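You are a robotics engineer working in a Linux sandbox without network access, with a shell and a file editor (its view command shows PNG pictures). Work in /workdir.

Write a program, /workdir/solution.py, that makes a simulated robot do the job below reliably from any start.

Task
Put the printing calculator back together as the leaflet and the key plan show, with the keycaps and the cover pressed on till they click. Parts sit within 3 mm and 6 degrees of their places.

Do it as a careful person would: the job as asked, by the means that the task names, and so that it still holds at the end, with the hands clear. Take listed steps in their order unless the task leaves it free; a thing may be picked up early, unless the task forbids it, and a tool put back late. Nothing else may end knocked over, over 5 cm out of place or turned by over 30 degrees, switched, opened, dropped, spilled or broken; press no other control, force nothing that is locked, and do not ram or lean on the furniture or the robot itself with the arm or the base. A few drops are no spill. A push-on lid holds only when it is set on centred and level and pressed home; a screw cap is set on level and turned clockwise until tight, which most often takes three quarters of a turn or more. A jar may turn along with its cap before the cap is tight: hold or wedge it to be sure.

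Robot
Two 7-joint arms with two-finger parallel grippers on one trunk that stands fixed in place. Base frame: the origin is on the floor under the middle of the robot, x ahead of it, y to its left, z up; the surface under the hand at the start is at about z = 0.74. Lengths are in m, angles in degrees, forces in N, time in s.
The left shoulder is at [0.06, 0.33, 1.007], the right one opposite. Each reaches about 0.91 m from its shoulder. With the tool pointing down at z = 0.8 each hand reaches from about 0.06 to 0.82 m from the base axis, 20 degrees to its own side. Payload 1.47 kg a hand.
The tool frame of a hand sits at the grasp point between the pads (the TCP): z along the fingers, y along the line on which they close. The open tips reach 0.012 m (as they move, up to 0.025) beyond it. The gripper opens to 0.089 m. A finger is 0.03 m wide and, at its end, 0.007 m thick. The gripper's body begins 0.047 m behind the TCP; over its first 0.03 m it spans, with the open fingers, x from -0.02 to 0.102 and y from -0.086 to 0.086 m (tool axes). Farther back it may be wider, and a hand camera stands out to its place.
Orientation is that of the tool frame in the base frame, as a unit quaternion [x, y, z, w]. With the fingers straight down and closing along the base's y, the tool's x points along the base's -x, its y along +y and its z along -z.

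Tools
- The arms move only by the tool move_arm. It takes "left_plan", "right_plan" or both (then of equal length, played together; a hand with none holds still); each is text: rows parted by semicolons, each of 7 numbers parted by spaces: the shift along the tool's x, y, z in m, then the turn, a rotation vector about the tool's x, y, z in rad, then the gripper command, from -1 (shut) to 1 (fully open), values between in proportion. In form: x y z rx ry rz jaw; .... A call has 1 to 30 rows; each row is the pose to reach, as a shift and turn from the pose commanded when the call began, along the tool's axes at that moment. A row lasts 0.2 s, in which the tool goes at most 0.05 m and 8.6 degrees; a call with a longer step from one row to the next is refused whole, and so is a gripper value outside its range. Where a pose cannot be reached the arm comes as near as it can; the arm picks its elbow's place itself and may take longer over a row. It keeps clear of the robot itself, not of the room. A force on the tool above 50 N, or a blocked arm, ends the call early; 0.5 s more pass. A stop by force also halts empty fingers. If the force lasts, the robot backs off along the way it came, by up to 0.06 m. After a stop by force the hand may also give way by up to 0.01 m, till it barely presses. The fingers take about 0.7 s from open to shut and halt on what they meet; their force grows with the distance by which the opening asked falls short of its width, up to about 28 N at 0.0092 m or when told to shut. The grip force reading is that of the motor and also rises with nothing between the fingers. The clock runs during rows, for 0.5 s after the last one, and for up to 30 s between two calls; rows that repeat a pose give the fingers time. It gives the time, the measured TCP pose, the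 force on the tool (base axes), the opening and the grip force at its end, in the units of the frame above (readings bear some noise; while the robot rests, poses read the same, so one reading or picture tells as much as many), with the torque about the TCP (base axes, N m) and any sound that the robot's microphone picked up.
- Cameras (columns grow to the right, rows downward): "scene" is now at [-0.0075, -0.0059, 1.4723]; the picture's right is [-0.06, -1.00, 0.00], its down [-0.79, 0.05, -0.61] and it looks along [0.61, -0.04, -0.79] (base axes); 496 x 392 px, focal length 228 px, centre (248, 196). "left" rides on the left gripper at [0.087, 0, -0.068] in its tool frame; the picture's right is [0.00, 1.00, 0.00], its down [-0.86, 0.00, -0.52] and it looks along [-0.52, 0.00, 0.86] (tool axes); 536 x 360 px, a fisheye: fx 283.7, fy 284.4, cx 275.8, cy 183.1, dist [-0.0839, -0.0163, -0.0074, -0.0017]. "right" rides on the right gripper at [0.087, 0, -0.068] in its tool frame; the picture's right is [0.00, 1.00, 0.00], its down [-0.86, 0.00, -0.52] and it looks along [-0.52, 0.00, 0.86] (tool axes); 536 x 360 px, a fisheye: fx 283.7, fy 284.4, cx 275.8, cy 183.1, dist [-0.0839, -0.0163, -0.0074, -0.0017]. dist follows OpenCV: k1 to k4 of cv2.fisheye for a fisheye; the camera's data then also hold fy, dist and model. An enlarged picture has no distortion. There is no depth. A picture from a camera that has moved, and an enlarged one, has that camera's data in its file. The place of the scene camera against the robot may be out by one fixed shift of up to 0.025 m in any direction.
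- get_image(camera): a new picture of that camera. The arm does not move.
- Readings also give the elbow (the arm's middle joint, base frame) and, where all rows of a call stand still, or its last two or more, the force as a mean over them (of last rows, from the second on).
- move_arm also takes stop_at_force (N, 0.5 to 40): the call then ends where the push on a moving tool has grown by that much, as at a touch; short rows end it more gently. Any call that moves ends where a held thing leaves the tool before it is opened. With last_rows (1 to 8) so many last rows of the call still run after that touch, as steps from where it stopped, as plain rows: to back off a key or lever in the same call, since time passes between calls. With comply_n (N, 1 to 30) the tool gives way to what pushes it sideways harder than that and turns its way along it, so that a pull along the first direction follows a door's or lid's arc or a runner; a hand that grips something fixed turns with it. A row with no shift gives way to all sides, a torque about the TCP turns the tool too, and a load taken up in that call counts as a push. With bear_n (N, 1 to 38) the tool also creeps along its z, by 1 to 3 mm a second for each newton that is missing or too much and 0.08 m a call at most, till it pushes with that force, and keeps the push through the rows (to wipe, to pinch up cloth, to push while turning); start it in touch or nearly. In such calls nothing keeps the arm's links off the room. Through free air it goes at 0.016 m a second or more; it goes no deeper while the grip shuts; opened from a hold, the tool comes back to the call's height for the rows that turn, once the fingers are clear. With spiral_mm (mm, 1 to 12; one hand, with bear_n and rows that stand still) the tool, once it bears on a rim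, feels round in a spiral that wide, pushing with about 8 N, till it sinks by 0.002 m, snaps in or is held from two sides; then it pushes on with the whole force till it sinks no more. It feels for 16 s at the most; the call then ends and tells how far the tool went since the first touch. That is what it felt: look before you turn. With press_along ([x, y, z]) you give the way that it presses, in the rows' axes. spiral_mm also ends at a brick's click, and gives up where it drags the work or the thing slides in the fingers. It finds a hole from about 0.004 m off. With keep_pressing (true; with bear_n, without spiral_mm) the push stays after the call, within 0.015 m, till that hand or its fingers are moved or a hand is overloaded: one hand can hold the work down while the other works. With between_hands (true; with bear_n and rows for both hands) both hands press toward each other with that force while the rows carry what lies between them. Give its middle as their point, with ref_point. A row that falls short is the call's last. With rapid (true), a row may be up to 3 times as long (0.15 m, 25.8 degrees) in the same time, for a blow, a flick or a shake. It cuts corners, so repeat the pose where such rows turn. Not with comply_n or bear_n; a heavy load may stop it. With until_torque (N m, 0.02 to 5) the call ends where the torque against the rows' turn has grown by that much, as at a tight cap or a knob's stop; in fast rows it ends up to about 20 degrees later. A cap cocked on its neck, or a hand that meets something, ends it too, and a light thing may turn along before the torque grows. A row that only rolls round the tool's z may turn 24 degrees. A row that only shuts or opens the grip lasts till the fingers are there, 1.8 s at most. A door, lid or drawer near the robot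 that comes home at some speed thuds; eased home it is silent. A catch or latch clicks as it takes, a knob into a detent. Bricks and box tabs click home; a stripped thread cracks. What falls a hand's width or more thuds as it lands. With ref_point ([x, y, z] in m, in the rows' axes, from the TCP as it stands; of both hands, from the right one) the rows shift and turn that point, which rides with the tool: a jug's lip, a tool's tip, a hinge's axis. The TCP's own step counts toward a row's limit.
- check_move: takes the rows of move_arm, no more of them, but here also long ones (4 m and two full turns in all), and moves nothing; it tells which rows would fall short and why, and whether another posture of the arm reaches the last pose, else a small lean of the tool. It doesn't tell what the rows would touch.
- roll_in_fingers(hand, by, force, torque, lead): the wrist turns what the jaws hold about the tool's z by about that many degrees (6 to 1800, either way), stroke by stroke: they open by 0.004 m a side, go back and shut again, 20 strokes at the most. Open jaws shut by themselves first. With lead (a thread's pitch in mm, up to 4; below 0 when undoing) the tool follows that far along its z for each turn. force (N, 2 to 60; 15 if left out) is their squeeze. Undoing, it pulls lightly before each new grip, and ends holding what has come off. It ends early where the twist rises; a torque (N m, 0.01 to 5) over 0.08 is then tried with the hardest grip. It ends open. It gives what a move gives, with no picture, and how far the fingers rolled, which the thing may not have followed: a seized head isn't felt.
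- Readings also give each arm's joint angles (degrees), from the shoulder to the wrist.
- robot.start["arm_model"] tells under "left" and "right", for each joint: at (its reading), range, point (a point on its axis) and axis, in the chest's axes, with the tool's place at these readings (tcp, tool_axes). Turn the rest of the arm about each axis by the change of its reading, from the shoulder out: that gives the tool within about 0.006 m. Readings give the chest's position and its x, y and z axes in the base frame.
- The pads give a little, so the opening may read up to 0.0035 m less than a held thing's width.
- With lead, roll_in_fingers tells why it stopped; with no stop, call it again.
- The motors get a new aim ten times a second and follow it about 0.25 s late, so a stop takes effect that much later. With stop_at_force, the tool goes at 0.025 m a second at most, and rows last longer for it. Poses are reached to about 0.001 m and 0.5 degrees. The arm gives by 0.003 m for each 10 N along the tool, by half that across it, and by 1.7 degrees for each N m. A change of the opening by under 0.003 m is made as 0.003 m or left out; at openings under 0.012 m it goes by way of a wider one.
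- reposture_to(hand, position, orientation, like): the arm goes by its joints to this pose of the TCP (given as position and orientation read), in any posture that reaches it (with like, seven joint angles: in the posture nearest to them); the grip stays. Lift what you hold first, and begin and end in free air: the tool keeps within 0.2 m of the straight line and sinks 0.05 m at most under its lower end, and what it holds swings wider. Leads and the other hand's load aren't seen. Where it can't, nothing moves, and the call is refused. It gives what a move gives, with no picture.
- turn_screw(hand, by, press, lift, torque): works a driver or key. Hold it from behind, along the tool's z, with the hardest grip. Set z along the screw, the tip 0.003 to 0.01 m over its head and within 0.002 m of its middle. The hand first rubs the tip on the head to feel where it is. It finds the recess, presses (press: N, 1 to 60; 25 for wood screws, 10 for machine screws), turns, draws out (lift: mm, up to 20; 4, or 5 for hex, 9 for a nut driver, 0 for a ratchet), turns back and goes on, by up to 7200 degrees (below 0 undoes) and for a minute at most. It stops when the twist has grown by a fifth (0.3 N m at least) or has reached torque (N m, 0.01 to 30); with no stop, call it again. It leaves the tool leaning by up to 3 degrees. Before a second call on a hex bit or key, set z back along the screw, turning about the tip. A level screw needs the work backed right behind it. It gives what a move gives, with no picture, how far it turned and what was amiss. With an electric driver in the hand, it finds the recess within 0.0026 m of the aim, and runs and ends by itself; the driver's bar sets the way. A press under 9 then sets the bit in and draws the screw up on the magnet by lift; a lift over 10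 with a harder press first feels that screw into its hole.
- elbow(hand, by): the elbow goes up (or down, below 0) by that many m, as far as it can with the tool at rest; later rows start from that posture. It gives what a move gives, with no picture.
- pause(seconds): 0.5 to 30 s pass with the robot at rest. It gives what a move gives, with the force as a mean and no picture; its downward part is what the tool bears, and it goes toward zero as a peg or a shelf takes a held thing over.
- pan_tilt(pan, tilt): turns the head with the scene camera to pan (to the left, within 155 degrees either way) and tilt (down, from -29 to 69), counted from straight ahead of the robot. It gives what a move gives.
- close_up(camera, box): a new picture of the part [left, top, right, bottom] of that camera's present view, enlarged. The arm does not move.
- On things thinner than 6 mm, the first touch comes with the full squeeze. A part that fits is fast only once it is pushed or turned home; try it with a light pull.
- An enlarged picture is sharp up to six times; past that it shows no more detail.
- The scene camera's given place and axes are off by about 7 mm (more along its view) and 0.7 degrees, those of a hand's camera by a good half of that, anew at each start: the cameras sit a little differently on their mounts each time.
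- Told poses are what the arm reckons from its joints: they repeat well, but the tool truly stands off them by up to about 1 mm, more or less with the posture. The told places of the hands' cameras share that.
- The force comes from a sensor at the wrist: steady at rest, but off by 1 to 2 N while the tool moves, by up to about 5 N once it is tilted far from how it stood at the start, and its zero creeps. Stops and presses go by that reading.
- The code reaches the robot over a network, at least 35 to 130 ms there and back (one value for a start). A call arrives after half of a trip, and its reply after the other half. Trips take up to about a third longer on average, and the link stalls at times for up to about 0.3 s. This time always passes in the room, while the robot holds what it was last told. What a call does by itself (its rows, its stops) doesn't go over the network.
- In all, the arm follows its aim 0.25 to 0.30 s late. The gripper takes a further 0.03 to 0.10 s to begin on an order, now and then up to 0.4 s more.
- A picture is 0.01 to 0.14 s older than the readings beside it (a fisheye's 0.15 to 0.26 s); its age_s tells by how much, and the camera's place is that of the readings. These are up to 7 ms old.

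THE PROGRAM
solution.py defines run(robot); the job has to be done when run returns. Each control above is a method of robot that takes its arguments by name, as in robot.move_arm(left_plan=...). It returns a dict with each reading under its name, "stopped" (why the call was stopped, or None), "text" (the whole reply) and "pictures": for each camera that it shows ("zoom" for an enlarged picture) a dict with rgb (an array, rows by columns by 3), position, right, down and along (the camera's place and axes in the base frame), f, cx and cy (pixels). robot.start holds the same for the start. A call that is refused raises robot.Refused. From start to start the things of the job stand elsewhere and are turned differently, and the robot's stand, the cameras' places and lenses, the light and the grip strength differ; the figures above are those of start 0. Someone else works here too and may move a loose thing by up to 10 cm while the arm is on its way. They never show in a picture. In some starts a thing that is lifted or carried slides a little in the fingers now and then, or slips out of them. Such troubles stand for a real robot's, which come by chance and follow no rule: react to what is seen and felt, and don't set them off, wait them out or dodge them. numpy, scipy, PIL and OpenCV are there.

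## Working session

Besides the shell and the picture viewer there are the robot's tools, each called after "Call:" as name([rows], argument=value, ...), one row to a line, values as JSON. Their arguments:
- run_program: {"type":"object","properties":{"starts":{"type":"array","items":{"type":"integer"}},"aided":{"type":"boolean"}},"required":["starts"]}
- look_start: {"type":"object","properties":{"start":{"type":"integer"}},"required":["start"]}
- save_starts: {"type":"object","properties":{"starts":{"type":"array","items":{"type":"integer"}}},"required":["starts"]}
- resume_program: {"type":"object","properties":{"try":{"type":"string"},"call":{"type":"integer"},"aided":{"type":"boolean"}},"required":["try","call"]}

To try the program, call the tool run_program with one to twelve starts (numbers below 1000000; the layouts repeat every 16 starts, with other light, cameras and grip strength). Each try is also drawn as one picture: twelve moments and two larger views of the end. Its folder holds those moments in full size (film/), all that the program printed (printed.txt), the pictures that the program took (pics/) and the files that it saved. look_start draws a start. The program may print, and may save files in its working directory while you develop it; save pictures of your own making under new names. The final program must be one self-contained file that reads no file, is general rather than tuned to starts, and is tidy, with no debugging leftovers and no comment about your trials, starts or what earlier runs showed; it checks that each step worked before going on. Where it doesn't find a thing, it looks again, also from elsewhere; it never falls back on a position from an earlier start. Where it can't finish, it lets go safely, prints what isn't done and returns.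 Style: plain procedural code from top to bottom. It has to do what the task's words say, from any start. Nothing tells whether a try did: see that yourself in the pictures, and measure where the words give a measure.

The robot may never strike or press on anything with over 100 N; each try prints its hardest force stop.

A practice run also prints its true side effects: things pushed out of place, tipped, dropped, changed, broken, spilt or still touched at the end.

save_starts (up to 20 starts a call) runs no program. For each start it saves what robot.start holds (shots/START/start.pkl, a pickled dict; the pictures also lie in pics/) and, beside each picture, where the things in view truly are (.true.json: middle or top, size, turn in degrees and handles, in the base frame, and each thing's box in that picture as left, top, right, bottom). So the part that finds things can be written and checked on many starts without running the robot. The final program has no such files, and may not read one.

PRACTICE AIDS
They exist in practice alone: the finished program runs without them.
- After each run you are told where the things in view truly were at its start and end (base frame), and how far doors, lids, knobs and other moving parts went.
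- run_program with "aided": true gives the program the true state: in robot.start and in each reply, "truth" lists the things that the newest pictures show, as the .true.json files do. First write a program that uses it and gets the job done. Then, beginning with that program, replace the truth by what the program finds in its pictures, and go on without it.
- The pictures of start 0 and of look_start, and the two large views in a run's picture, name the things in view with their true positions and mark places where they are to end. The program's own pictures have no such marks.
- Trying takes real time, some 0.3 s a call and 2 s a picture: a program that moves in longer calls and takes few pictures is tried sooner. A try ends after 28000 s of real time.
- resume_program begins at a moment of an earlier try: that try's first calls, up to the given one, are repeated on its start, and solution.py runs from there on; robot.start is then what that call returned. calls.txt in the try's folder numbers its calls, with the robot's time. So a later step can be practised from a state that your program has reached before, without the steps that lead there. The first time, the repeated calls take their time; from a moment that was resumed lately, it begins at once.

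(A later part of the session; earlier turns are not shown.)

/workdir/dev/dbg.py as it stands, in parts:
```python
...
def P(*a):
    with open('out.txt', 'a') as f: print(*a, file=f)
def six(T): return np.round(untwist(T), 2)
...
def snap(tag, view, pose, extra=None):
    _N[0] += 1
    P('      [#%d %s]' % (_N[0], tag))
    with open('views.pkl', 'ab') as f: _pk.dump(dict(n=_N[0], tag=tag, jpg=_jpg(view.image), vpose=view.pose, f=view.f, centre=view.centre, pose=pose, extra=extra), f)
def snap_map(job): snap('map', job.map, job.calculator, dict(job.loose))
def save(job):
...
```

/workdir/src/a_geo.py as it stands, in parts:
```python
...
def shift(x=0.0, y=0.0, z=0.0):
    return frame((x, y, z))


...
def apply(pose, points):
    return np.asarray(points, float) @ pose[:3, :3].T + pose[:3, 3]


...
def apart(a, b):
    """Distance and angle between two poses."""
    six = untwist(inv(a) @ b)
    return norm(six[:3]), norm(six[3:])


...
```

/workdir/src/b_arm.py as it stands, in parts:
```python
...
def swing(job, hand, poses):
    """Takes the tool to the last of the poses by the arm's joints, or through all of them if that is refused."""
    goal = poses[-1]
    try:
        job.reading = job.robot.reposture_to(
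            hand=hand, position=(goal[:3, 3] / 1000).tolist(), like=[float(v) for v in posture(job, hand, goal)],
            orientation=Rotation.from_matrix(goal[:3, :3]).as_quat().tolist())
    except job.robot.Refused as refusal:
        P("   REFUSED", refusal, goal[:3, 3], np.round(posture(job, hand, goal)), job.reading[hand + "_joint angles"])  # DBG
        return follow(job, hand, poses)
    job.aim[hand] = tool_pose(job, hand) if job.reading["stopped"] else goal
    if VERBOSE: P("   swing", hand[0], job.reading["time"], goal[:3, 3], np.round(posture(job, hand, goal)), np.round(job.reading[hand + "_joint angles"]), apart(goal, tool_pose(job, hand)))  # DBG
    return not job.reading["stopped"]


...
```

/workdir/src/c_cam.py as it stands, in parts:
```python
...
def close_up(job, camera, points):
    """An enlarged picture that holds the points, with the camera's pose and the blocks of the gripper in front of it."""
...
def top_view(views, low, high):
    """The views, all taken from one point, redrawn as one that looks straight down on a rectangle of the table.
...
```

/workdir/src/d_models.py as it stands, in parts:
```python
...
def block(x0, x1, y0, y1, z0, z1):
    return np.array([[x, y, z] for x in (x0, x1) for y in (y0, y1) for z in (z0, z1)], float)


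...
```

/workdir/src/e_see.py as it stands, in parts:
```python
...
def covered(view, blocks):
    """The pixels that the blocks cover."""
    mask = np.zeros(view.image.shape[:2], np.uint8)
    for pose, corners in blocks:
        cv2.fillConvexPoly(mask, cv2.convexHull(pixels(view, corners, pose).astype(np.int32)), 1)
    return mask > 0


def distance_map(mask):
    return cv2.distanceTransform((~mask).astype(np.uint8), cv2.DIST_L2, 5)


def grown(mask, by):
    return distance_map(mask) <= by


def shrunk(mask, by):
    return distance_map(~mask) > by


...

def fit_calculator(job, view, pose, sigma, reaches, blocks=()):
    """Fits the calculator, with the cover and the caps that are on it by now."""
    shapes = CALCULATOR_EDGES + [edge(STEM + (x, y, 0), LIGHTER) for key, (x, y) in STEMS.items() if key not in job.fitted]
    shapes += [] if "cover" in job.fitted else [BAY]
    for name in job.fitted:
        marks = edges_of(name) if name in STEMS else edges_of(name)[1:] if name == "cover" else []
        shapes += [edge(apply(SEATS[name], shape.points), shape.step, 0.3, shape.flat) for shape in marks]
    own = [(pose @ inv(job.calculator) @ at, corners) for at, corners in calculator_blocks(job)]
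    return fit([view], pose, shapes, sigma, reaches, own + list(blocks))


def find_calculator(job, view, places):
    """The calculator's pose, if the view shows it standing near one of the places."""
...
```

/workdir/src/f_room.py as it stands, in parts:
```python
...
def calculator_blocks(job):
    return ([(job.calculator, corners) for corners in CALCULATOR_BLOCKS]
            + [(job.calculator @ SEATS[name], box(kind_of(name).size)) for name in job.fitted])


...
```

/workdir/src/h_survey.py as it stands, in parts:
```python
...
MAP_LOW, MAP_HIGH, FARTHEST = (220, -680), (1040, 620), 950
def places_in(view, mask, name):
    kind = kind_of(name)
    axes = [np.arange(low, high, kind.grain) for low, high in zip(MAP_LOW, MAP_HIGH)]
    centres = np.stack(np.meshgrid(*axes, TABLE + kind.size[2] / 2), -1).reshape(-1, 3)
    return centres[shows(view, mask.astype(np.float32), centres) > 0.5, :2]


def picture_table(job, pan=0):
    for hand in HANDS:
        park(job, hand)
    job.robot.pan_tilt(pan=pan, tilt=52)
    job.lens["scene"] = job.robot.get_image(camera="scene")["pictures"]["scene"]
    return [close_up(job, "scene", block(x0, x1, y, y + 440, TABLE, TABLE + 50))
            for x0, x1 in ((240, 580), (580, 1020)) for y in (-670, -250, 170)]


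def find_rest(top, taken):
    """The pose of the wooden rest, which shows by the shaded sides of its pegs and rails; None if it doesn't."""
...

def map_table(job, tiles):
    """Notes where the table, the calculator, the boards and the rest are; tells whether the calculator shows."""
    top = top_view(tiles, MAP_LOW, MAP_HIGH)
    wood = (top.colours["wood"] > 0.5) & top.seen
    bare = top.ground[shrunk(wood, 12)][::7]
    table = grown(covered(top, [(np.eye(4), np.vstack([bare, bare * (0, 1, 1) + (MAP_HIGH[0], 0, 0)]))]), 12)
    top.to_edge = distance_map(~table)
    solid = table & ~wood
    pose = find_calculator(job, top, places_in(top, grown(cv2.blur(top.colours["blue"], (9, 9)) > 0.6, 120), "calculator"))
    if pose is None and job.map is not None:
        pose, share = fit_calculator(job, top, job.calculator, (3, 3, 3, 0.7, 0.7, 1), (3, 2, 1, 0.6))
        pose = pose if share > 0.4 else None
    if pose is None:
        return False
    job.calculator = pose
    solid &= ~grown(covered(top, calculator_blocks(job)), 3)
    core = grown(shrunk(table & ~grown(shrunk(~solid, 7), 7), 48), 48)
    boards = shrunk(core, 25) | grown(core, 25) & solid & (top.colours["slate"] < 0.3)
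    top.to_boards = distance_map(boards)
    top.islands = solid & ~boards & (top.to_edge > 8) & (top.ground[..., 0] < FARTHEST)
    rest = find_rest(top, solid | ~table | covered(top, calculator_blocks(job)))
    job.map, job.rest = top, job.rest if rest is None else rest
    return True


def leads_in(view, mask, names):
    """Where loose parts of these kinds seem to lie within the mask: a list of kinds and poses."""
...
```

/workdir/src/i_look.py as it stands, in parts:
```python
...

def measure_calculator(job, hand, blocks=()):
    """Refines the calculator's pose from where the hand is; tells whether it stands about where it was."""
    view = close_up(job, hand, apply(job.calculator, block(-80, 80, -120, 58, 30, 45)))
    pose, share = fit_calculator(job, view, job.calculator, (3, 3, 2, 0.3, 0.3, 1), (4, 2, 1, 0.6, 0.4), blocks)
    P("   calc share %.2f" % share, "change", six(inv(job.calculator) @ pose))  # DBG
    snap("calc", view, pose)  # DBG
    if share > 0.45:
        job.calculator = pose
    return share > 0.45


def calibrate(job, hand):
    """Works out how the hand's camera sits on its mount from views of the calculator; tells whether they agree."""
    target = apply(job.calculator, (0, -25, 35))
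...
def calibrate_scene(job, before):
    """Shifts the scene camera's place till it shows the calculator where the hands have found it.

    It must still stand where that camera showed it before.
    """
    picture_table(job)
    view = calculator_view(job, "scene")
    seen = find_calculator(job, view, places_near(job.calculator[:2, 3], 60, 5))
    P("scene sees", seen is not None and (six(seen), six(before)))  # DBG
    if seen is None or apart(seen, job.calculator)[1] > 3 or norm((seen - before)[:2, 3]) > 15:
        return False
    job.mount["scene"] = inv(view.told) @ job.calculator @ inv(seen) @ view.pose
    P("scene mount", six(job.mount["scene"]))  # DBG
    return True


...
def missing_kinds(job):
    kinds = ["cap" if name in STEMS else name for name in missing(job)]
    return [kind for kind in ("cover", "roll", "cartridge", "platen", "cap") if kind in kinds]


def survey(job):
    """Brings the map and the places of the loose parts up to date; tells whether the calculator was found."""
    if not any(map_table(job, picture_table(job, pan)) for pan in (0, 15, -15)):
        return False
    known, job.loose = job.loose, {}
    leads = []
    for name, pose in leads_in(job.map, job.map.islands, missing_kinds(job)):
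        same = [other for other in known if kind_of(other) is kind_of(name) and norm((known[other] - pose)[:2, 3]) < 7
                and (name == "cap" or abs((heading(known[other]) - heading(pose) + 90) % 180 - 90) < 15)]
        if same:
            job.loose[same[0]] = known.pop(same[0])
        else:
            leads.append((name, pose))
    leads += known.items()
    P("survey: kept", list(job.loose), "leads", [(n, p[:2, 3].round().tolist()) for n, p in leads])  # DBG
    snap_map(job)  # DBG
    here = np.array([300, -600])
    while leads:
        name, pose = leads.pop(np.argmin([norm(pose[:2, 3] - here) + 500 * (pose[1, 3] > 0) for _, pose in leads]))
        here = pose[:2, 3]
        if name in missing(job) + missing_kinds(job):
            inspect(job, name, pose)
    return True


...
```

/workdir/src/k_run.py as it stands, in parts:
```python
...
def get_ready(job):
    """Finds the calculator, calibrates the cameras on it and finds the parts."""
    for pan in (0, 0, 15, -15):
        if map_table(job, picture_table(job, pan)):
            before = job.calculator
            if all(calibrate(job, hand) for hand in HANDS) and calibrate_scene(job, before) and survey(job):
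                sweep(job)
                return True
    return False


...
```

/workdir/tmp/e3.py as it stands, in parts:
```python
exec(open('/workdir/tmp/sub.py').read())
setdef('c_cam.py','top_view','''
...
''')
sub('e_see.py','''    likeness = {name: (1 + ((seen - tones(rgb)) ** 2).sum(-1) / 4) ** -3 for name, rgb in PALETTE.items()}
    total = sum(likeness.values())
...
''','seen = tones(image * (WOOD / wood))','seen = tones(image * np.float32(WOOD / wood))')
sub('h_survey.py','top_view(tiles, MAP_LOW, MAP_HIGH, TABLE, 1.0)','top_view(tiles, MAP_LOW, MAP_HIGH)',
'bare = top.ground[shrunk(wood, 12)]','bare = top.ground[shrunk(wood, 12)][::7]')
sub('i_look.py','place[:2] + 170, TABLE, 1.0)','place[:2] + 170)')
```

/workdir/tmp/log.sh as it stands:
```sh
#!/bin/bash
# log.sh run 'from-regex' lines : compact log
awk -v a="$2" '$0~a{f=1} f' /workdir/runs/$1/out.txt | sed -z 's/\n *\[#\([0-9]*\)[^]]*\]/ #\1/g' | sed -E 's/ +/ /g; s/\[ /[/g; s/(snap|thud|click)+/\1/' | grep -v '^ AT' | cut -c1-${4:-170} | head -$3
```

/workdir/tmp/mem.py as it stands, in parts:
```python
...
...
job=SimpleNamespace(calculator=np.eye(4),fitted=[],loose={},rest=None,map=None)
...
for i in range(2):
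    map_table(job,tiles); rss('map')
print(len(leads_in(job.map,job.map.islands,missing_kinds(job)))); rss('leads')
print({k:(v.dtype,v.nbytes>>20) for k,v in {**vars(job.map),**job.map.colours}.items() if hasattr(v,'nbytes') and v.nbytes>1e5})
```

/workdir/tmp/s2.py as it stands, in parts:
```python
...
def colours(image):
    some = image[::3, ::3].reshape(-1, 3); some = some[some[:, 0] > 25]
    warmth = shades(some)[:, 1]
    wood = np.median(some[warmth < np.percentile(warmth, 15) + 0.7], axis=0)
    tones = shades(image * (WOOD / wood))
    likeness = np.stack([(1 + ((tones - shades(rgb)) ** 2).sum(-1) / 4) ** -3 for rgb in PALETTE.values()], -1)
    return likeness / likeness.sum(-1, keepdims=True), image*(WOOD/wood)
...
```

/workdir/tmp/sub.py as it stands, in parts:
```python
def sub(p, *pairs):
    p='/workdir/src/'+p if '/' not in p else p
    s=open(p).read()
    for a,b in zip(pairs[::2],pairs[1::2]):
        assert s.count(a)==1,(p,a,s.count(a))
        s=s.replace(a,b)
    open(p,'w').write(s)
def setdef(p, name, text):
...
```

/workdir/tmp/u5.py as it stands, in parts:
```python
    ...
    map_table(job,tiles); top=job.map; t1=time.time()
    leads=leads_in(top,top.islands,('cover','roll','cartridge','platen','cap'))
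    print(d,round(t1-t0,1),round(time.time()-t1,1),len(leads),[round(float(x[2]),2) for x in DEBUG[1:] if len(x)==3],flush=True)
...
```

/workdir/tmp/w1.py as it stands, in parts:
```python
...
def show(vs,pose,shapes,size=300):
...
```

```bash
cd /workdir; cat > tmp/e4.py <<'EOF'
exec(open('/workdir/tmp/sub.py').read())
setdef('h_survey.py','map_table','''
def map_table(job, pan):
    """Notes where the table, the calculator, the boards and the rest are, with the head turned by pan.

    Gives the view from above, with the islands where parts may lie; None if the calculator doesn't show.
    """
    top = top_view(picture_table(job, pan), MAP_LOW, MAP_HIGH)
    wood = (top.colours["wood"] > 0.5) & top.seen
    bare = top.ground[shrunk(wood, 12)][::7]
    table = grown(covered(top, [(np.eye(4), np.vstack([bare, bare * (0, 1, 1) + (MAP_HIGH[0], 0, 0)]))]), 12)
    top.to_edge = distance_map(~table)
    pose = find_calculator(job, top, places_in(top, grown(cv2.blur(top.colours["blue"], (9, 9)) > 0.6, 120), "calculator"))
    if pose is None and (job.map is None or fit_calculator(job, top, job.calculator, NEARBY, (3, 2, 1, 0.6))[1] < 0.4):
        return None
    if pose is not None and (np.array(apart(pose, job.calculator)) > (8, 1.5)).any():
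        job.calculator = pose
    solid = table & ~wood & ~grown(covered(top, calculator_blocks(job)), 3)
    core = grown(shrunk(table & ~grown(shrunk(~solid, 7), 7), 48), 48)
    boards = shrunk(core, 25) | grown(core, 25) & solid & (top.colours["slate"] < 0.3)
    top.islands = solid & ~boards & (top.to_edge > 8) & (top.ground[..., 0] < FARTHEST)
    rest = find_rest(top, solid | ~table | covered(top, calculator_blocks(job)))
    job.rest = job.rest if rest is None else rest
    job.map = SimpleNamespace(pose=top.pose, f=top.f, centre=top.centre, to_edge=top.to_edge, to_boards=distance_map(boards))
    return top
''')
sub('i_look.py','''    if not any(map_table(job, picture_table(job, pan)) for pan in (0, 15, -15)):
        return False
''','''    top = map_table(job, 0) or map_table(job, 15) or map_table(job, -15)
    if not top:
        return False
''','leads_in(job.map, job.map.islands, missing_kinds(job))','leads_in(top, top.islands, missing_kinds(job))','snap_map(job)','snap_map(job, top)')
setdef('i_look.py','measure_calculator','''
def measure_calculator(job, hand, blocks=()):
    """Refines the calculator's pose from where the hand is; tells whether it stands about where it was."""
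    view = close_up(job, hand, apply(job.calculator, block(-80, 80, -120, 58, 30, 45)))
    for start in sorted(product((0, -4, 4), repeat=3), key=norm):
        pose, share = fit_calculator(job, view, job.calculator @ shift(*start), NEARBY, (4, 2, 1, 0.6, 0.4), blocks)
        if share > 0.45 or not any(start): P("   calc share %.2f" % share, "change", six(inv(job.calculator) @ pose), *[start][:any(start)])  # DBG
        if not any(start): snap("calc", view, pose)  # DBG
        if share > 0.45:
            job.calculator = pose
            return True
    return False
''')
sub('e_see.py','def fit_calculator(','NEARBY = (3, 3, 2, 0.3, 0.3, 1)\n\n\ndef fit_calculator(')
sub('k_run.py','if map_table(job, picture_table(job, pan)):','if map_table(job, pan):')
sub('b_arm.py','''    except job.robot.Refused as refusal:
        P("   REFUSED", refusal, goal''','''    except job.robot.Refused:
        P("   REFUSED", goal''')
sub('h_survey.py','def picture_table(job, pan=0):','def picture_table(job, pan):')
sub('i_look.py','    picture_table(job)\n','    picture_table(job, 0)\n')
sub('/workdir/dev/dbg.py',"def snap_map(job): snap('map', job.map,","def snap_map(job, top): snap('map', top,")
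sub('/workdir/tmp/mem.py',"    map_table(job,tiles); rss('map')","    picture_table=lambda *a: tiles; top=None; top=map_table(job,0); rss('map')","leads_in(job.map,job.map.islands","leads_in(top,top.islands")
s=open('/workdir/tmp/mem.py').read().rsplit('print({k',1)[0]; open('/workdir/tmp/mem.py','w').write(s)
EOF
python tmp/e4.py; python tmp/mem.py | grep -E 'map|leads'; cat runs/016_*/out.txt runs/020_*/out.txt | grep 'calc share' | awk '{print $3}' | sort | uniq -c | head -20 | tr '\n' ';'; grep -n -B12 -A6 -m1 'STOP' runs/020_start62/out.txt | grep -v '\[#' | cut -c1-170 | head -5; grep -c . runs/020_start62/out.txt; grep -n -E 'FAILED|REFUSED|AT ' runs/020_start{55,57,62,65}/out.txt | cut -c1-330; grep -n -i 'force' runs/020_start62/calls.txt | head
```

```text
  colour_maps 263 MB peak 194 now 0.4 s
map 263 MB peak 225 now 2.2 s
  colour_maps 274 MB peak 201 now 2.6 s
map 274 MB peak 234 now 4.4 s
leads 274 MB peak 214 now 6.6 s
      2 0.27;      6 0.28;      1 0.29;      1 0.41;      4 0.56;      1 0.58;      1 0.60;      4 0.61;      7 0.62;      7 0.63;      3 0.64;      7 0.65;      4 0.66;      5 0.67;     13 0.68;      4 0.69;      9 0.70;     10 0.71;     15 0.72;     18 0.73;90-   located cap 1 share 1.00 [460.87 311.3  747.53  -0.     0.    32.53] off [ 0.87 -0.2   0.03] up [-0.  0.  1.]
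92-   read 5 0.99 facing [1.]
93-loose {'cartridge': [433.0, -205.0, 751.0, 1], 'platen': [580.0, -289.0, 748.0, 26], 'roll': [711.0, -215.0, 764.0, 13], 'cover': [716.0, -382.0, 755.0, -140], '3': [5
94-===== platen 0 374.8
95-   plan platen right cost 6.3 [ -8.32   0.    25.66 177.27  -0.    31.26] [365.  27.] [431.  62.] [546.19 -62.83 783.47]
758
runs/020_start55/out.txt:487:   FAILED .
runs/020_start62/out.txt:103:      AT [ 570.9 -293.8  900.5] [-8.5, 2.7, 11.0, 132.1, 16.0, 27.8, -36.7] stopped in row 5 (right hand): the held thing left the tool; the commanded pose is now the measured one time: 396.5 | left_position: [0.2309, 0.5792, 1.0101] | left_orientation: [0.893, 0.451, 0.0, 0.001] | left_contact_force
runs/020_start62/out.txt:105:      AT [ 570.9 -293.8  900.5] [-8.5, 2.7, 11.0, 132.1, 16.0, 27.8, -36.7] stopped in row 5 (right hand): the held thing left the tool; the commanded pose is now the measured one time: 396.5 | left_position: [0.2309, 0.5792, 1.0101] | left_orientation: [0.893, 0.451, 0.0, 0.001] | left_contact_force
runs/020_start62/out.txt:106:   FAILED platen
runs/020_start62/out.txt:402:      AT [440.9 -41.4 899.4] [45.0, 15.3, -0.6, 109.2, -0.4, 55.1, 36.8] stopped (left hand): the held thing left the tool; the commanded pose is now the measured one time: 976.5 | left_position: [0.4409, -0.0414, 0.8994] | left_orientation: [0.998, -0.068, 0.005, 0.0] | left_contact_force: [0.3, 0.2
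runs/020_start62/out.txt:404:      AT [440.9 -41.4 899.4] [45.0, 15.3, -0.6, 109.2, -0.4, 55.1, 36.8] stopped (left hand): the held thing left the tool; the commanded pose is now the measured one time: 976.5 | left_position: [0.4409, -0.0414, 0.8994] | left_orientation: [0.998, -0.068, 0.005, 0.0] | left_contact_force: [0.3, 0.2
runs/020_start62/out.txt:405:   FAILED 2
```

```bash
cd /workdir; tmp/log.sh 020_start62 '^===== platen 0' 45 230; echo; tmp/log.sh 020_start55 '^===== \. 0' 22 180; grep -v -E 'close_up|get_image' runs/020_start62/calls.txt | grep -v -E '(move_arm|reposture_to|pan_tilt)$' | head
```

```text
===== platen 0 374.8
 plan platen right cost 6.3 [-8.32 0. 25.66 177.27 -0. 31.26] [365. 27.] [431. 62.] [546.19 -62.83 783.47]
 spotted 0.9943041801452637
 located platen 1 share 0.72 [578.18 -290.71 748.36 -0. 0. 25.9 ] off [-1.99 -1.3 0.12] up [-0. -0. 1.] #18
 down short 1.5 r t 390.5 err [0.2 -0.05 1.48] 0.14 F [-0.1, -0.4, 2.6] gap 0.0241 q 
 shut r t 391.8 err [0.1 -0.25 0.38] 0.14 F [-0.3, -0.4, 0.9] gap 0.0161 q 
 lifted r t 394.8 err [-0.3 -0.25 0.48] 0.14 F [-0.2, -0.3, 0.0] gap 0.0161 q 
 arrived r t 396.5 err [0. 0. 0.] 0.00 F [0.1, -0.2, 0.2] gap 0.0 STOP thud q 
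 put down r t 396.5 err [0. 0. 0.] 0.00 F [0.1, -0.2, 0.2] gap 0.0 STOP thud q 
 FAILED platen
===== platen 1 396.5
 calculator found 0.9473684210526315
 rest 0.6618549823760986
survey: kept ['cover', 'roll', 'cartridge', '00', '.', '1', '2', '9', '3', '8', '7', '6', '4', '0', '5'] leads [('platen', [580.0, -320.0])] #19
 spotted 1.0146586894989014
 located platen 1 share 0.75 [572.61 -315.98 751.08 0.03 -0.39 9.21] off [-7.39 4.02 3.08] up [0.01 0. 1. ] #20
 plan platen right cost 4.1 [16.02 0. 24.46 -0. -170. -0. ] [378. 9.] [448. 59.] [546.19 -62.85 783.47]
 spotted 0.8301555514335632
 located platen 1 share 0.65 [570.94 -316.51 751.22 0.03 -0.37 9.36] off [-1.67 -0.53 0.14] up [0.01 -0. 1. ] #21
 down short 0.0 r t 428.7 err [0.13 0.44 0.02] 0.12 F [0.2, -0.3, 0.4] gap 0.0234 thud q 
 shut r t 430.1 err [0.13 0.44 0.12] 0.12 F [0.2, -0.3, 0.5] gap 0.0161 thud q 
 lifted r t 433.0 err [0.33 0.14 -0.08] 0.12 F [0.1, -0.1, 0.1] gap 0.0161 thud q 
 arrived r t 438.5 err [-0.05 -0.2 0.04] 0.24 F [0.4, -0.2, -0.2] gap 0.0161 thud q 
 held platen share 0.79 (0.0, 0.0) change [1.24 -0.77 -2.41 0.06 -2.43 -0.34] #22
 calc share 0.77 change [0.39 -0.47 -0.12 0.03 -0.08 -0.03] #23
 held platen share 0.89 (0.0, 0.0) change [0.49 -0.37 -0.67 -0.02 -1.34 0.03] #24
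 calc share 0.75 change [0. -0.17 -0.04 0. -0. -0.01] #25
 trial [0. 0.] short 5.0 r t 446.1 err [0. 0. 0.] 0.00 F [0.2, 0.2, -0.2] gap 0.0161 STOP q 
 trial [0.9 0. ] short 1.2 r t 453.3 err [0.12 -0.09 2.76] 0.58 F [-2.8, -1.9, 6.1] gap 0.0161 q 
 calc share 0.72 change [0.04 0.34 0.01 0.02 -0. 0.03] #26
 seated platen share 0.73 [-0.12 -0.2 0.02 -0. -0.31 -0.07] #27
===== cartridge 0 456.6
 plan cartridge right cost 0.4 [0. -0. 25. -180. 0. 0.] [317. -17.] [444. 60.] [536.88 -130.71 780.95]
 spotted 0.4151342511177063
 located cartridge 1 share 0.95 [433.23 -205.43 749.71 -0.06 -0.73 1.83] off [0.51 -0.07 -1.29] up [0.01 -0. 1. ] #28
 down short -0.0 r t 468.8 err [0.39 0.21 -0.01] 0.15 F [0.2, -0.2, 0.4] gap 0.0374 q 
 shut r t 470.1 err [0.49 0.21 0.09] 0.15 F [0.2, -0.2, 0.6] gap 0.0301 q 
 lifted r t 473.1 err [-0.31 -0.19 -0.11] 0.15 F [0.4, 0.1, 0.5] gap 0.0301 q 
 arrived r t 479.8 err [0.37 0.09 0.06] 0.23 F [0.2, -0.1, 0.5] gap 0.0301 q 
 held cartridge share 0.88 (0.0, 0.0) change [-0.97 -0.73 0.01 0.17 -0.18 0. ] #29
 calc share 0.75 change [0.13 -0.21 -0. -0.03 0.01 0.02] #30
 held cartridge share 0.91 (0.0, 0.0) change [0.88 -0.29 0.05 -0.01 0.17 0.04] #31
 calc share 0.72 change [-0.39 -0.06 -0.22 0.02 0.03 -0.02] #32
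 trial [0. 0.] short 7.0 r t 486.6 err [0. 0. 0.] 0.00 F [0.2, 0.0, 0.5] gap 0.0301 STOP q 
 trial [0.9 0. ] short -0.1 r t 491.7 err [-0.33 -0.55 -0.14] 0.31 F [0.3, -0.1, 0.5] gap 0.0301 q 

===== 7 0 534.6
 plan 7 left cost 0.7 [0. 0. 22.58 127.28 127.28 -0. ] [415. -81.] [474. 33.] [498.42 0.76 787.33]
 spotted 1.036002278327942
 located 7 1 share 1.00 [528.77 182.27 748.04 -0.02 0.02 171.35] off [0.24 -0.42 0.45] up [-0. 0. 1.] #49
 read 7 0.98 facing [0.84]
 down short -0.1 l t 546.8 err [0.24 -0.18 -0.12] 0.32 F [-0.2, 0.2, 0.2] gap 0.0261 q 
 shut l t 548.1 err [0.24 -0.18 -0.12] 0.32 F [-0.2, 0.2, 0.2] gap 0.0182 q 
 lifted l t 551.0 err [-0.46 -0.08 0.28] 0.32 F [-0.2, 0.1, 0.1] gap 0.0182 q 
 arrived l t 557.8 err [0.12 0.19 0.21] 0.32 F [-0.5, 0.3, 0.0] gap 0.0182 q 
 held 7 share 1.00 (0.0, 0.0) change [0.66 0.4 -0.61 0.09 0.55 0.01] #50
 calc share 0.81 change [0.71 0.25 0.27 0.09 0.08 -0.05] #51
 held 7 share 1.00 (0.0, 0.0) change [0.25 0.11 -0.13 -0.03 0.26 0.07] #52
 calc share 0.80 change [0.17 -0.05 -0.11 -0.02 -0.02 -0.02] #53
 trial [0. 0.] short 0.4 l t 564.5 err [0.92 -0.2 0.36] 0.29 F [2.0, -0.2, 0.0] gap 0.0182 q 
 calc share 0.79 change [-0.24 0.31 0.06 0.05 0.01 -0. ] #54
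 press 20 at 1.7 l t 575.6 err [0. 0. 0.] 0.00 F [-0.9, 0.9, 1.6] gap 0.0 STOP q 
 press 30 at 0.5 l t 579.9 err [0. 0. 0.] 0.00 F [-1.0, 0.9, 2.2] gap 0.0 STOP snap q 
 calc share 0.74 change [0.24 -0.03 0.16 0.03 0.04 -0.03] #55
 seated 7 share 1.00 [-0.07 0.19 0.22 -0.21 0.09 -0.19] #56
===== 8 0 584.7
 plan 8 left cost 2.8 [0. 0. 26.08 127.28 127.28 -0. ] [439. 58.] [490. 35.] [496.76 -27.13 787.74]
 spotted 0.9888102412223816awk: warning: escape sequence `\.' treated as plain `.'
```

```bash
cd /workdir; tmp/log.sh 020_start55 '^===== [.] 0' 22 180; echo; grep -E 'STOP' runs/020_start62/out.txt | grep -v -E 'trial|press' | cut -c1-170; grep -E 'press' runs/020_start62/out.txt | cut -c1-110 | sed -E 's/err.*F/F/' | head -30; grep -v -E 'close_up|get_image' runs/020_start62/calls.txt | awk '{print $4}' | sort | uniq -c
```

```text
===== . 0 1105.7
 plan . left cost 3.3 [0. 0. 26.08 127.28 127.28 -0. ] [461. -98.] [445. 43.] [413.69 -48.18 787.24]
 spotted []
 located . 1 share 0.17 [574.53 178.73 747.54 -0.02 0. 155.29] off [-0.49 0.03 0. ] up [-0. -0. 1.] #137
 read 7 0.06 facing [0.85]
 FAILED .
===== . 1 1114.4
 calculator found 0.941712204007286
 rest 0.6774210333824158
survey: kept [] leads [('cap', [583.0, 110.0])] #138
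 spotted 1.0201025009155273
 located cap 1 share 1.00 [582.75 110.93 747.55 -0. 0. 74.82] off [-0.25 0.43 0.05] up [-0. 0. 1.] #139
 read . 0.99 facing [1.]
 plan . right cost 3.4 [-0. 0. 26.08 0. 180. 0. ] [608. -55.] [379. 48.] [414.33 -49.33 787.03]
 spotted 0.9960933923721313
 located . 1 share 0.82 [583.3 110. 747.48 0. 0.02 164.65] off [0.55 -0.93 -0.07] up [0. 0. 1.] #140
 read . 0.96 facing [0.84]
 down short -0.2 r t 1156.9 err [-0.2 -0.11 -0.16] 0.32 F [0.9, 0.3, 0.0] gap 0.0261 q 
 shut r t 1158.3 err [-0.2 -0.11 0.04] 0.14 F [0.8, 0.3, 0.2] gap 0.0182 q 
 lifted r t 1161.5 err [0.1 -0.11 -0.26] 0.14 F [0.6, 0.3, -0.1] gap 0.0182 q 
 arrived r t 1168.1 err [-0.08 -0.25 -0.24] 0.40 F [0.9, 0.3, 0.0] gap 0.0182 q 
 held . share 1.00 (0.0, 0.0) change [-1.02 0.46 -1.04 0.11 -0.39 -0.07] #141

   arrived r t 396.5 err [0. 0. 0.] 0.00 F [0.1, -0.2, 0.2] gap 0.0 STOP  thud q 
   put down r t 396.5 err [0. 0. 0.] 0.00 F [0.1, -0.2, 0.2] gap 0.0 STOP  thud q 
   arrived l t 976.5 err [0. 0. 0.] 0.00 F [0.3, 0.2, -0.2] gap 0.0 STOP   q 
   put down l t 976.5 err [0. 0. 0.] 0.00 F [0.3, 0.2, -0.2] gap 0.0 STOP   q 
   press 20 at 0.2 r t 535.3 F [-0.5, -0.7, 1.4] gap 0.0 STOP  snap q 
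   press 20 at 0.1 l t 627.4 F [0.2, -0.1, -0.3] gap 0.0 STOP  snap q 
   press 20 at -0.4 l t 676.6 F [-0.3, 0.4, 1.2] gap 0.0 STOP  snap q 
   press 20 at -0.1 l t 723.9 F [-0.3, 0.9, 1.6] gap 0.0 STOP  snap q 
   press 20 at 1.5 l t 771.0 F [-0.1, 1.0, 1.8] gap 0.0 STOP   q 
   press 30 at 0.2 l t 775.4 F [0.7, 0.6, 1.2] gap 0.0 STOP  snap q 
   press 20 at 1.1 l t 824.4 F [-0.4, 0.5, 1.2] gap 0.0 STOP   q 
   press 30 at -0.1 l t 828.7 F [0.3, 0.5, 1.2] gap 0.0 STOP  snap q 
   press 20 at 0.3 l t 877.1 F [0.9, 0.1, 0.3] gap 0.0 STOP  snap q 
   press 20 at 2.3 r t 936.9 F [-0.7, -0.7, 2.3] gap 0.0 STOP   q 
   press 30 at 1.2 r t 941.0 F [0.5, 0.0, 1.6] gap 0.0 STOP  snap q 
   press 20 at 1.2 l t 1489.9 F [-0.4, 1.0, 2.4] gap 0.0 STOP   q 
   press 30 at -0.2 l t 1494.1 F [0.8, -0.1, 0.9] gap 0.0 STOP  snap q 
   press 20 at 1.0 l t 1540.7 F [0.0, 0.6, 2.4] gap 0.0 STOP   q 
   press 30 at 0.0 l t 1545.2 F [0.4, -0.1, 0.5] gap 0.0 STOP  snap q 
   press 20 at -0.3 l t 1593.7 F [-0.5, 1.0, 1.6] gap 0.0 STOP  snap q 
   press 20 at 0.1 l t 1643.7 F [0.3, -0.2, -0.1] gap 0.0 STOP  snap q 
   press 20 at -0.6 l t 1691.2 F [0.2, 0.1, 0.5] gap 0.0 STOP  snap q 
    499 move_arm
      8 pan_tilt
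    197 reposture_to
```

```bash
cd /workdir; tmp/log.sh 020_start62 '^===== 2 0' 75 200 | grep -v -E '^ (spotted|calc share)'; grep -n -B3 -A12 'draw near' runs/020_start62/out.txt | head -0
```

```text
===== 2 0 945.9
 plan 2 left cost 3.0 [0. 0. 26.08 127.28 127.28 -0. ] [496. -75.] [459. 37.] [441.29 -41.99 786.89]
 located 2 1 share 1.00 [596.13 129.16 748.1 -0.01 0.03 174.7 ] off [0.38 -0.56 0.49] up [-0. 0. 1.] #106
 read 2 0.99 facing [0.85]
 down short 0.3 l t 967.1 err [0.37 -0.27 0.33] 0.18 F [0.4, 0.1, -0.1] gap 0.0259 q 
 shut l t 968.4 err [0.37 -0.27 0.43] 0.18 F [0.3, 0.1, 0.3] gap 0.0178 q 
 lifted l t 971.4 err [-0.13 -0.17 -0.47] 0.24 F [0.5, 0.0, -0.4] gap 0.0178 q 
 arrived l t 976.5 err [0. 0. 0.] 0.00 F [0.3, 0.2, -0.2] gap 0.0 STOP q 
 put down l t 976.5 err [0. 0. 0.] 0.00 F [0.3, 0.2, -0.2] gap 0.0 STOP q 
 FAILED 2
===== 2 1 976.5
 calculator found 0.9397363465160076
 rest 0.8120958805084229
survey: kept ['00', '.', '3', '0'] leads [] #107
 on calculator cap [(0.66, [85.0, -97.0, 42.0]), (0.64, [49.0, -119.0, 42.0]), (0.61, [-67.0, -121.0, 42.0]), (0.55, [-85.0, -118.0, 42.0]), (0.53, [67.0, -119.0, 42.0])] #108
 located cap 4 share 0.37 [383.47 -161.69 747.02 110.26 21.62 -20.46] off [-22.72 -7.39 -35.48] up [-0.42 0.83 -0.36] #113 #114 #115 #116
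 read 4 0.32 facing [0.37 0.57 -0.16 0.56]
 located cap 4 share 0.27 [387.7 -115.94 782.15 0.54 -0.15 67.16] off [-1.01 -0.08 -0.35] up [0.01 0.01 1. ] #121 #122 #123 #124
 read . 0.25 facing [1. 0.79 0.8 0.85]
 located cap 4 share 0.44 [414.65 -20.56 773.17 -49.43 -76.05 -4.69] off [12.04 -20.19 -9.33] up [0.87 -0.5 -0.01] #129 #130 #131 #132
 read 8 0.33 facing [0.08 0.6 -0.37 0.01]
 located cap 4 share 0.33 [390.84 9.57 782.74 59.05 31.83 82.6 ] off [-17.09 -7.4 0.24] up [0.27 0.83 0.49] #137 #138 #139 #140
 read . 0.27 facing [0.58 0.37 0.01 0.87]
 located cap 4 share 0.32 [371.87 -119.7 750.25 52.24 49.84 67.69] off [-14.47 13.9 -32.25] up [-0.08 0.92 0.38] #145 #146 #147 #148
 read . 0.37 facing [0.47 -0.11 0.43 0.72]
 on calculator cap [(0.81, [-42.0, -91.0, 43.0]), (0.46, [85.0, -121.0, 43.0]), (0.35, [67.0, -122.0, 43.0]), (0.3, [61.0, -53.0, 43.0]), (0.28, [39.0, -122.0, 43.0])] #149
 located cap 4 share 1.00 [429.08 -28.77 779.3 35.74 -85.3 36.35] off [0.41 0.56 -3.2 ] up [1. -0.01 -0.01] #154 #155 #156 #157
 read . 0.16 facing [-0.06 0.27 0.37 -0.52]
 direct inf aside 4.807484786471477 tumbled True
 plan 2 right cost 4.8 [-29.58 -0. 0. -127.28 0. -127.28] [401. 7.] [527. -4.] [520. 60. 749.]
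 located 2 1 share 0.95 [428.76 -28.5 779.54 -36. 84.03 36.08] off [-0.32 0.26 0.24] up [-1. -0. 0.01] #158
 read 7 0.01 facing [0.54]
 down short -0.0 r t 1315.8 err [-0.28 0.25 -0.01] 0.34 F [0.4, -0.4, 0.5] gap 0.0255 q 
 shut r t 1317.3 err [-0.08 0.15 0.19] 0.34 F [0.5, -0.9, 0.6] gap 0.0178 q 
 lifted r t 1320.2 err [0.12 0.15 0.19] 0.34 F [0.2, -0.2, 0.6] gap 0.0178 q 
 put down r t 1325.5 err [-0.53 -0.45 0.04] 0.15 F [0.4, -0.5, 0.7] gap 0.0178 q 
 set down r t 1329.0 err [0.17 -0.15 0.54] 0.22 F [0.3, -0.6, 1.7] gap 0.0 q 
 located 2 1 share 0.07 [520.37 61.67 748.99 -28.3 86.73 28.3 ] off [0.37 1.67 -0.01] up [-1. 0. 0.] #159
 read 4 0.28 facing [0.53]
===== 2 2 1332.2
 calculator found 0.943289224952741
 rest 0.8415132761001587
survey: kept ['00', '.', '3', '0'] leads [('cap', [540.0, 72.0])] #160
```

```bash
cd /workdir; tmp/log.sh 020_start62 '^===== 2 2' 50 200 | grep -v -E '^ (spotted|calc share)'; ls runs/020_start62/film; head -c 600 runs/020_start62/calls.txt | head -5; grep -E 'press|trial' runs/020_start62/out.txt | wc -l; grep -A8 'draw near' runs/020_start62/out.txt | head; grep -n 'pulled' runs/020_start62/out.txt
```

```text
===== 2 2 1332.2
 calculator found 0.943289224952741
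 rest 0.8415132761001587
survey: kept ['00', '.', '3', '0'] leads [('cap', [540.0, 72.0])] #160
 located cap 1 share 1.00 [539.15 70.7 747.58 0. 0. 4.94] off [-0.35 -0.8 0.08] up [-0. 0. 1.] #161
 read socket 0.99 facing [-1.]
 direct inf aside 14.023127406837242 tumbled True
 plan 2 left cost 14.0 [0. 20.74 -20.01 42.89 42.89 -82.39] [399. -95.] [538. -13.] [460. 140. 749.]
 located 2 1 share 1.00 [540.07 71.83 747.85 7.76 -179.83 -0.03] off [0.92 1.13 0.27] up [0. 0. -1.] #162
 read socket 0.96 facing [-0.99]
 down short 0.1 l t 1371.9 err [0.21 0.01 0.14] 0.14 F [-0.1, -0.3, -0.1] gap 0.0255 q 
 shut l t 1373.2 err [0.21 0.01 0.14] 0.14 F [-0.1, -0.4, -0.1] gap 0.0178 q 
 lifted l t 1376.2 err [0.01 -0.09 -0.26] 0.14 F [0.0, -0.6, 0.0] gap 0.0178 q 
 put down l t 1383.6 err [-0.01 0.58 -0.04] 0.14 F [0.4, -1.0, -0.7] gap 0.0178 q 
 set down l t 1387.3 err [0.49 -0.22 0.96] 0.14 F [0.1, -0.7, 2.9] gap 0.0178 q 
 located 2 1 share 0.60 [461.63 139.1 749.14 45.27 -97.71 -97.72] off [1.63 -0.9 0.14] up [-0. 1. 0.] #163
 read socket 0.84 facing [-0.87]
===== 2 3 1390.7
 calculator found 0.9555984555984556
 rest 0.8091378808021545
survey: kept ['00', '.', '3', '0'] leads [('cap', [460.0, 142.0])] #164
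 located cap 1 share 1.00 [459.41 140.57 748.98 83.75 38.94 38.94] off [-0.59 -1.43 1.48] up [-0. 1. 0.] #165
 read 0 0.22 facing [0.04]
 located cap 1 share 1.00 [459.51 140.41 749.26 83.64 39.35 39.36] off [-0.49 -1.59 1.76] up [0. 1. -0.] #166
 read 2 0.97 facing [0.45]
 direct inf aside 13.764582000509703 tumbled True
 plan 2 left cost 13.8 [18.51 0. 22.24 -171.67 -0. 54.13] [226. -71.] [598. 35.] [520. 60. 747.5]
 located 2 1 share 1.00 [458.56 140.94 749.37 -31.41 -85.93 -31.45] off [-0.96 0.53 0.11] up [1. 0. 0.] #167
 read 2 0.51 facing [0.15]
 down short 0.0 l t 1431.1 err [0.13 0.03 0. ] 0.17 F [0.0, -0.9, -0.4] gap 0.0255 q 
 shut l t 1432.4 err [0.13 0.03 0.1 ] 0.17 F [0.1, -0.7, -0.2] gap 0.0178 q 
 lifted l t 1435.4 err [-0.47 -0.47 0. ] 0.17 F [-0.1, -0.5, -1.3] gap 0.0178 q 
 put down l t 1443.3 err [-0.08 -0.15 0.24] 0.29 F [0.3, -0.3, 0.2] gap 0.0178 q 
 set down l t 1447.2 err [0.42 0.05 0.84] 0.35 F [0.0, -0.4, 3.2] gap 0.0178 q 
 located 2 1 share 0.71 [521.9 60.52 747.51 0. 0.01 9.53] off [1.9 0.52 0.01] up [-0. 0. 1.] #168
 read 2 0.98 facing [0.5]
 plan 2 left cost 2.8 [0. -0. 26.08 -180. 0. 0. ] [459. 40.] [460. -53.] [441.65 -42.03 787.22]
 located 2 1 share 0.93 [519.97 59.95 747.81 0.01 0. 9.72] off [-1.92 -0.58 0.3 ] up [-0. 0. 1.] #169
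 read 2 0.99 facing [0.84]
 down short 0.4 l t 1461.2 err [0.22 -0.04 0.41] 0.30 F [0.5, 0.0, 0.2] gap 0.0259 q 
 shut l t 1462.5 err [0.32 -0.14 0.51] 0.30 F [0.2, 0.3, 0.3] gap 0.0178 q 
 lifted l t 1465.5 err [0.12 -0.14 0.61] 0.28 F [0.2, -0.1, -0.2] gap 0.0178 q 
00_0s.png
01_50s.png
02_99s.png
03_138s.png
04_248s.png
05_424s.png
06_649s.png
07_843s.png
08_1038s.png
09_1219s.png
10_1475s.png
11_1739s.png
1 1.8 s reposture_to
2 3.6 s reposture_to
3 4.8 s move_arm
4 7.4 s reposture_to
5 9.2 s reposture_to
36
```

View /workdir/runs/020_start62/film.png

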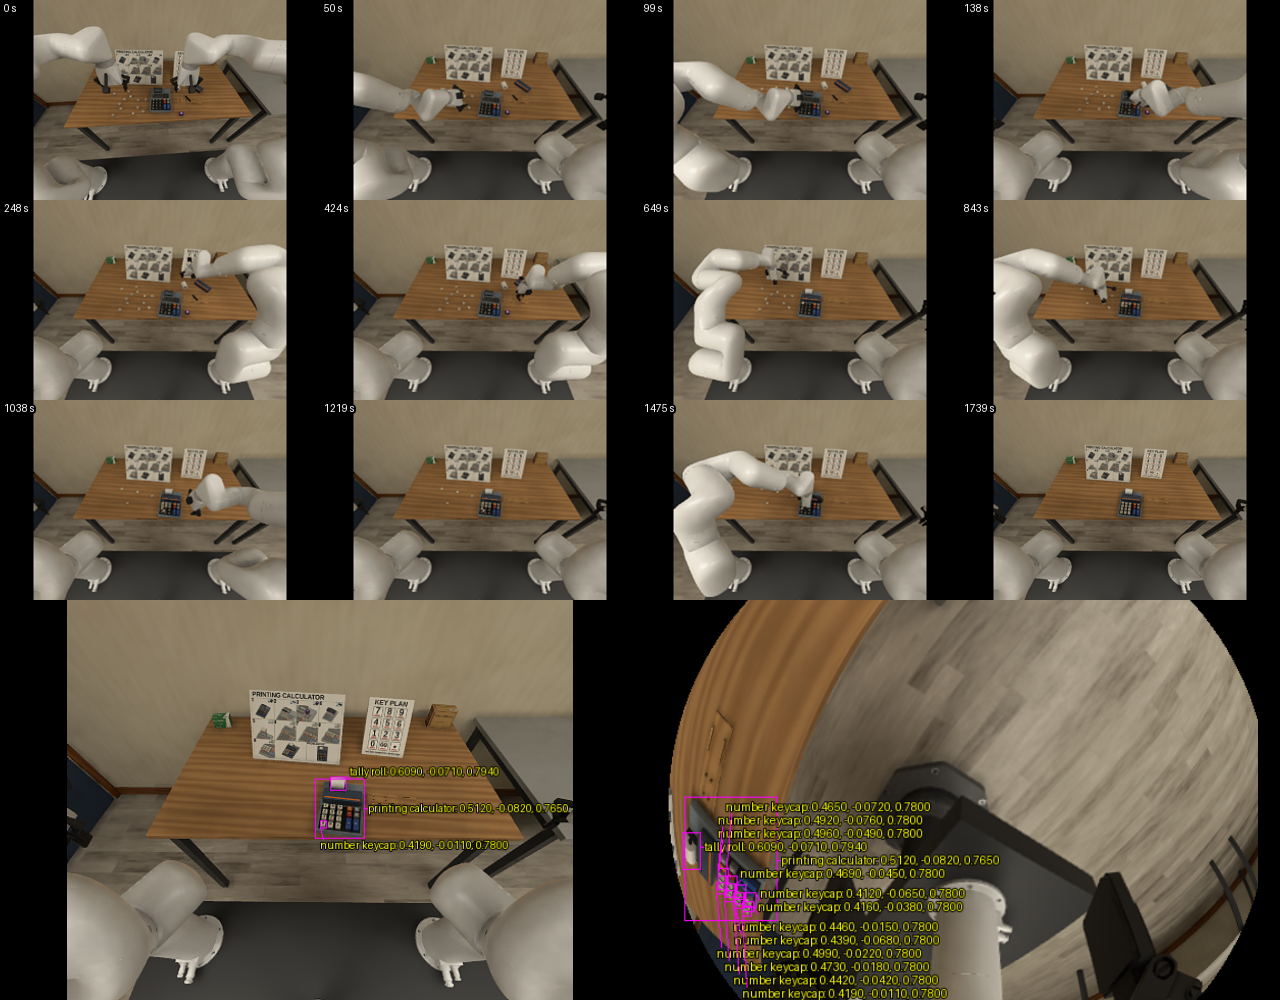

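```bash
cd /workdir; head -48 runs/020_start62/out.txt | cut -c1-170; sed -n '8,125p' runs/020_start62/calls.txt | awk '{printf "%s:%s%s ", $1,$2,substr($4,1,2)}'; ls runs/020_start62/pics | head -40 | tr '\n' ' '
```

```text
   calculator found 0.9624664879356568
   rest 0.592544436454773
   calculator found 0.9691358024691358
   calculator found 0.9602836879432625
   calculator found 0.8834459459459459
   calculator found 0.6
   calculator found 0.6592427616926503
   calculator found 0.6
calibrated left 54 4 [ -2.84 -22.31  -8.44   0.05   1.69  -2.   558.04 -78.29 -92.7    0.01] 33.452078042563954 [15.75 21.41  5.15  3.47  3.08  9.8 ]
   calculator found 0.9550827423167849
   rest 0.6180930733680725
   calculator found 0.9601837672281777
   calculator found 0.9544117647058824
   calculator found 0.8580750407830342
   calculator found 0.8202959830866807
   calculator found 0.7544204322200393
   calculator found 0.8016359918200409
calibrated left 52 6 [ -2.18  -0.16   5.39   0.01  -0.42   0.09 511.88 -83.14 -97.87  -0.14] 1.3643634797875108 [0.18 1.08 0.42 0.34 0.26 0.28]
   calculator found 0.8980392156862745
   calculator found 0.8929824561403509
   calculator found 0.7125340599455041
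   calculator found 0.809322033898305
   calculator found 0.8310708898944194
   calculator found 0.9242902208201893
calibrated right 38 6 [ -3.16  -4.     3.53   0.4   -0.2   -0.01 513.3  -82.81 -97.55   0.03] 0.9388869754467185 [0.46 0.17 0.19 0.33 0.25 0.24]
   calculator found 0.966824644549763
scene sees (array([520.38, -84.6 , 735.68,  -0.44,   0.25, -98.24]), array([520.11, -84.56, 736.01,  -0.45,   0.29, -98.23]))
scene mount [ 5.8  10.47 -8.72  0.43 -0.5  -0.49]
   calculator found 0.9519450800915332
   rest 0.7236745953559875
survey: kept [] leads [('cover', [718.0, -386.0]), ('roll', [715.0, -212.0]), ('cartridge', [434.0, -204.0]), ('platen', [586.0, -292.0]), ('cap', [680.0, 343.0]), ('cap'
      [#1 map]
   spotted 0.9515789747238159
   located cartridge 1 share 0.99 [ 432.73 -205.37  751.     -0.     -0.      1.41] off [-1.77 -0.87 -0.1 ] up [ 0. -0.  1.]
      [#2 locate cartridge]
   spotted 1.0535975694656372
   located platen 1 share 0.79 [ 580.17 -289.41  748.24   -0.      0.     26.02] off [-5.83  2.59  0.24] up [-0. -0.  1.]
      [#3 locate platen]
   spotted 1.039808750152588
   located roll 1 share 1.00 [ 711.26 -214.94  764.2    -0.      0.01   13.15] off [-3.74 -2.44  0.2 ] up [-0. -0.  1.]
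      [#4 locate roll]
   spotted 0.7451046705245972
   located cover 1 share 0.99 [ 715.55 -382.44  755.12   -0.05    0.03 -139.85] off [-2.45  3.56  0.82] up [ 0. -0.  1.]
      [#5 locate cover]
   spotted 1.0393816232681274
   located cap 1 share 1.00 [594.65  65.79 747.56   0.     0.    24.32] off [-0.35 -1.21  0.06] up [-0.  0.  1.]
      [#6 locate cap]
   read 3 0.99 facing [1.]
8:11.6ge 9:11.6cl 10:11.7cl 11:11.8cl 12:11.8cl 13:11.9cl 14:12.0cl 15:17.3re 16:19.4re 17:21.0re 18:23.2mo 19:23.2cl 20:24.8mo 21:26.9re 22:28.1mo 23:28.1cl 24:31.1re 25:32.3mo 26:32.4cl 27:36.1re 28:37.7mo 29:37.7cl 30:39.4mo 31:41.8re 32:43.0mo 33:43.0cl 34:50.4re 35:51.8mo 36:51.9cl 37:53.4mo 38:55.7re 39:57.4re 40:58.5mo 41:59.6pa 42:59.7ge 43:59.7cl 44:59.8cl 45:59.9cl 46:59.9cl 47:60.0cl 48:60.1cl 49:65.9re 50:68.1re 51:70.3re 52:71.7mo 53:71.8cl 54:73.5mo 55:75.4re 56:76.5mo 57:76.6cl 58:79.4re 59:80.6mo 60:80.7cl 61:84.2re 62:86.0mo 63:86.1cl 64:88.3mo 65:90.7re 66:91.8mo 67:91.9cl 68:98.8re 69:100.4mo 70:100.4cl 71:102.4mo 72:104.7re 73:106.6re 74:107.8mo 75:110.6re 76:113.4re 77:114.8mo 78:114.9cl 79:116.8mo 80:118.9re 81:120.1mo 82:120.2cl 83:122.3re 84:123.5mo 85:123.5cl 86:125.9re 87:127.9mo 88:128.2cl 89:130.9mo 90:133.6re 91:135.0mo 92:135.2cl 93:138.1re 94:139.9mo 95:140.2cl 96:144.1mo 97:146.2re 98:148.2re 99:149.6mo 100:150.8pa 101:151.1ge 102:151.4cl 103:152.1cl 104:152.4cl 105:152.9cl 106:153.2cl 107:153.6cl 108:153.9cl 109:155.9pa 110:156.1ge 111:156.4cl 112:156.7cl 113:157.0cl 114:157.4cl 115:157.8cl 116:158.1cl 117:183.6re 118:185.8re 119:187.7re 120:189.6mo 121:191.1cl 122:207.0mo 123:209.2re 124:214.3re 125:219.6re 000_left.json 000_left.png 000_right.json 000_right.png 000_scene.json 000_scene.png 009_scene.json 009_scene.png 010_zoom.json 010_zoom.png 011_zoom.json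 011_zoom.png 012_zoom.json 012_zoom.png 013_zoom.json 013_zoom.png 014_zoom.json 014_zoom.png 015_zoom.json 015_zoom.png 022_zoom.json 022_zoom.png 026_zoom.json 026_zoom.png 030_zoom.json 030_zoom.png 034_zoom.json 034_zoom.png 039_zoom.json 039_zoom.png 043_zoom.json 043_zoom.png 050_scene.json 050_scene.png 051_zoom.json 051_zoom.png 052_zoom.json 052_zoom.png 053_zoom.json 053_zoom.png 
```

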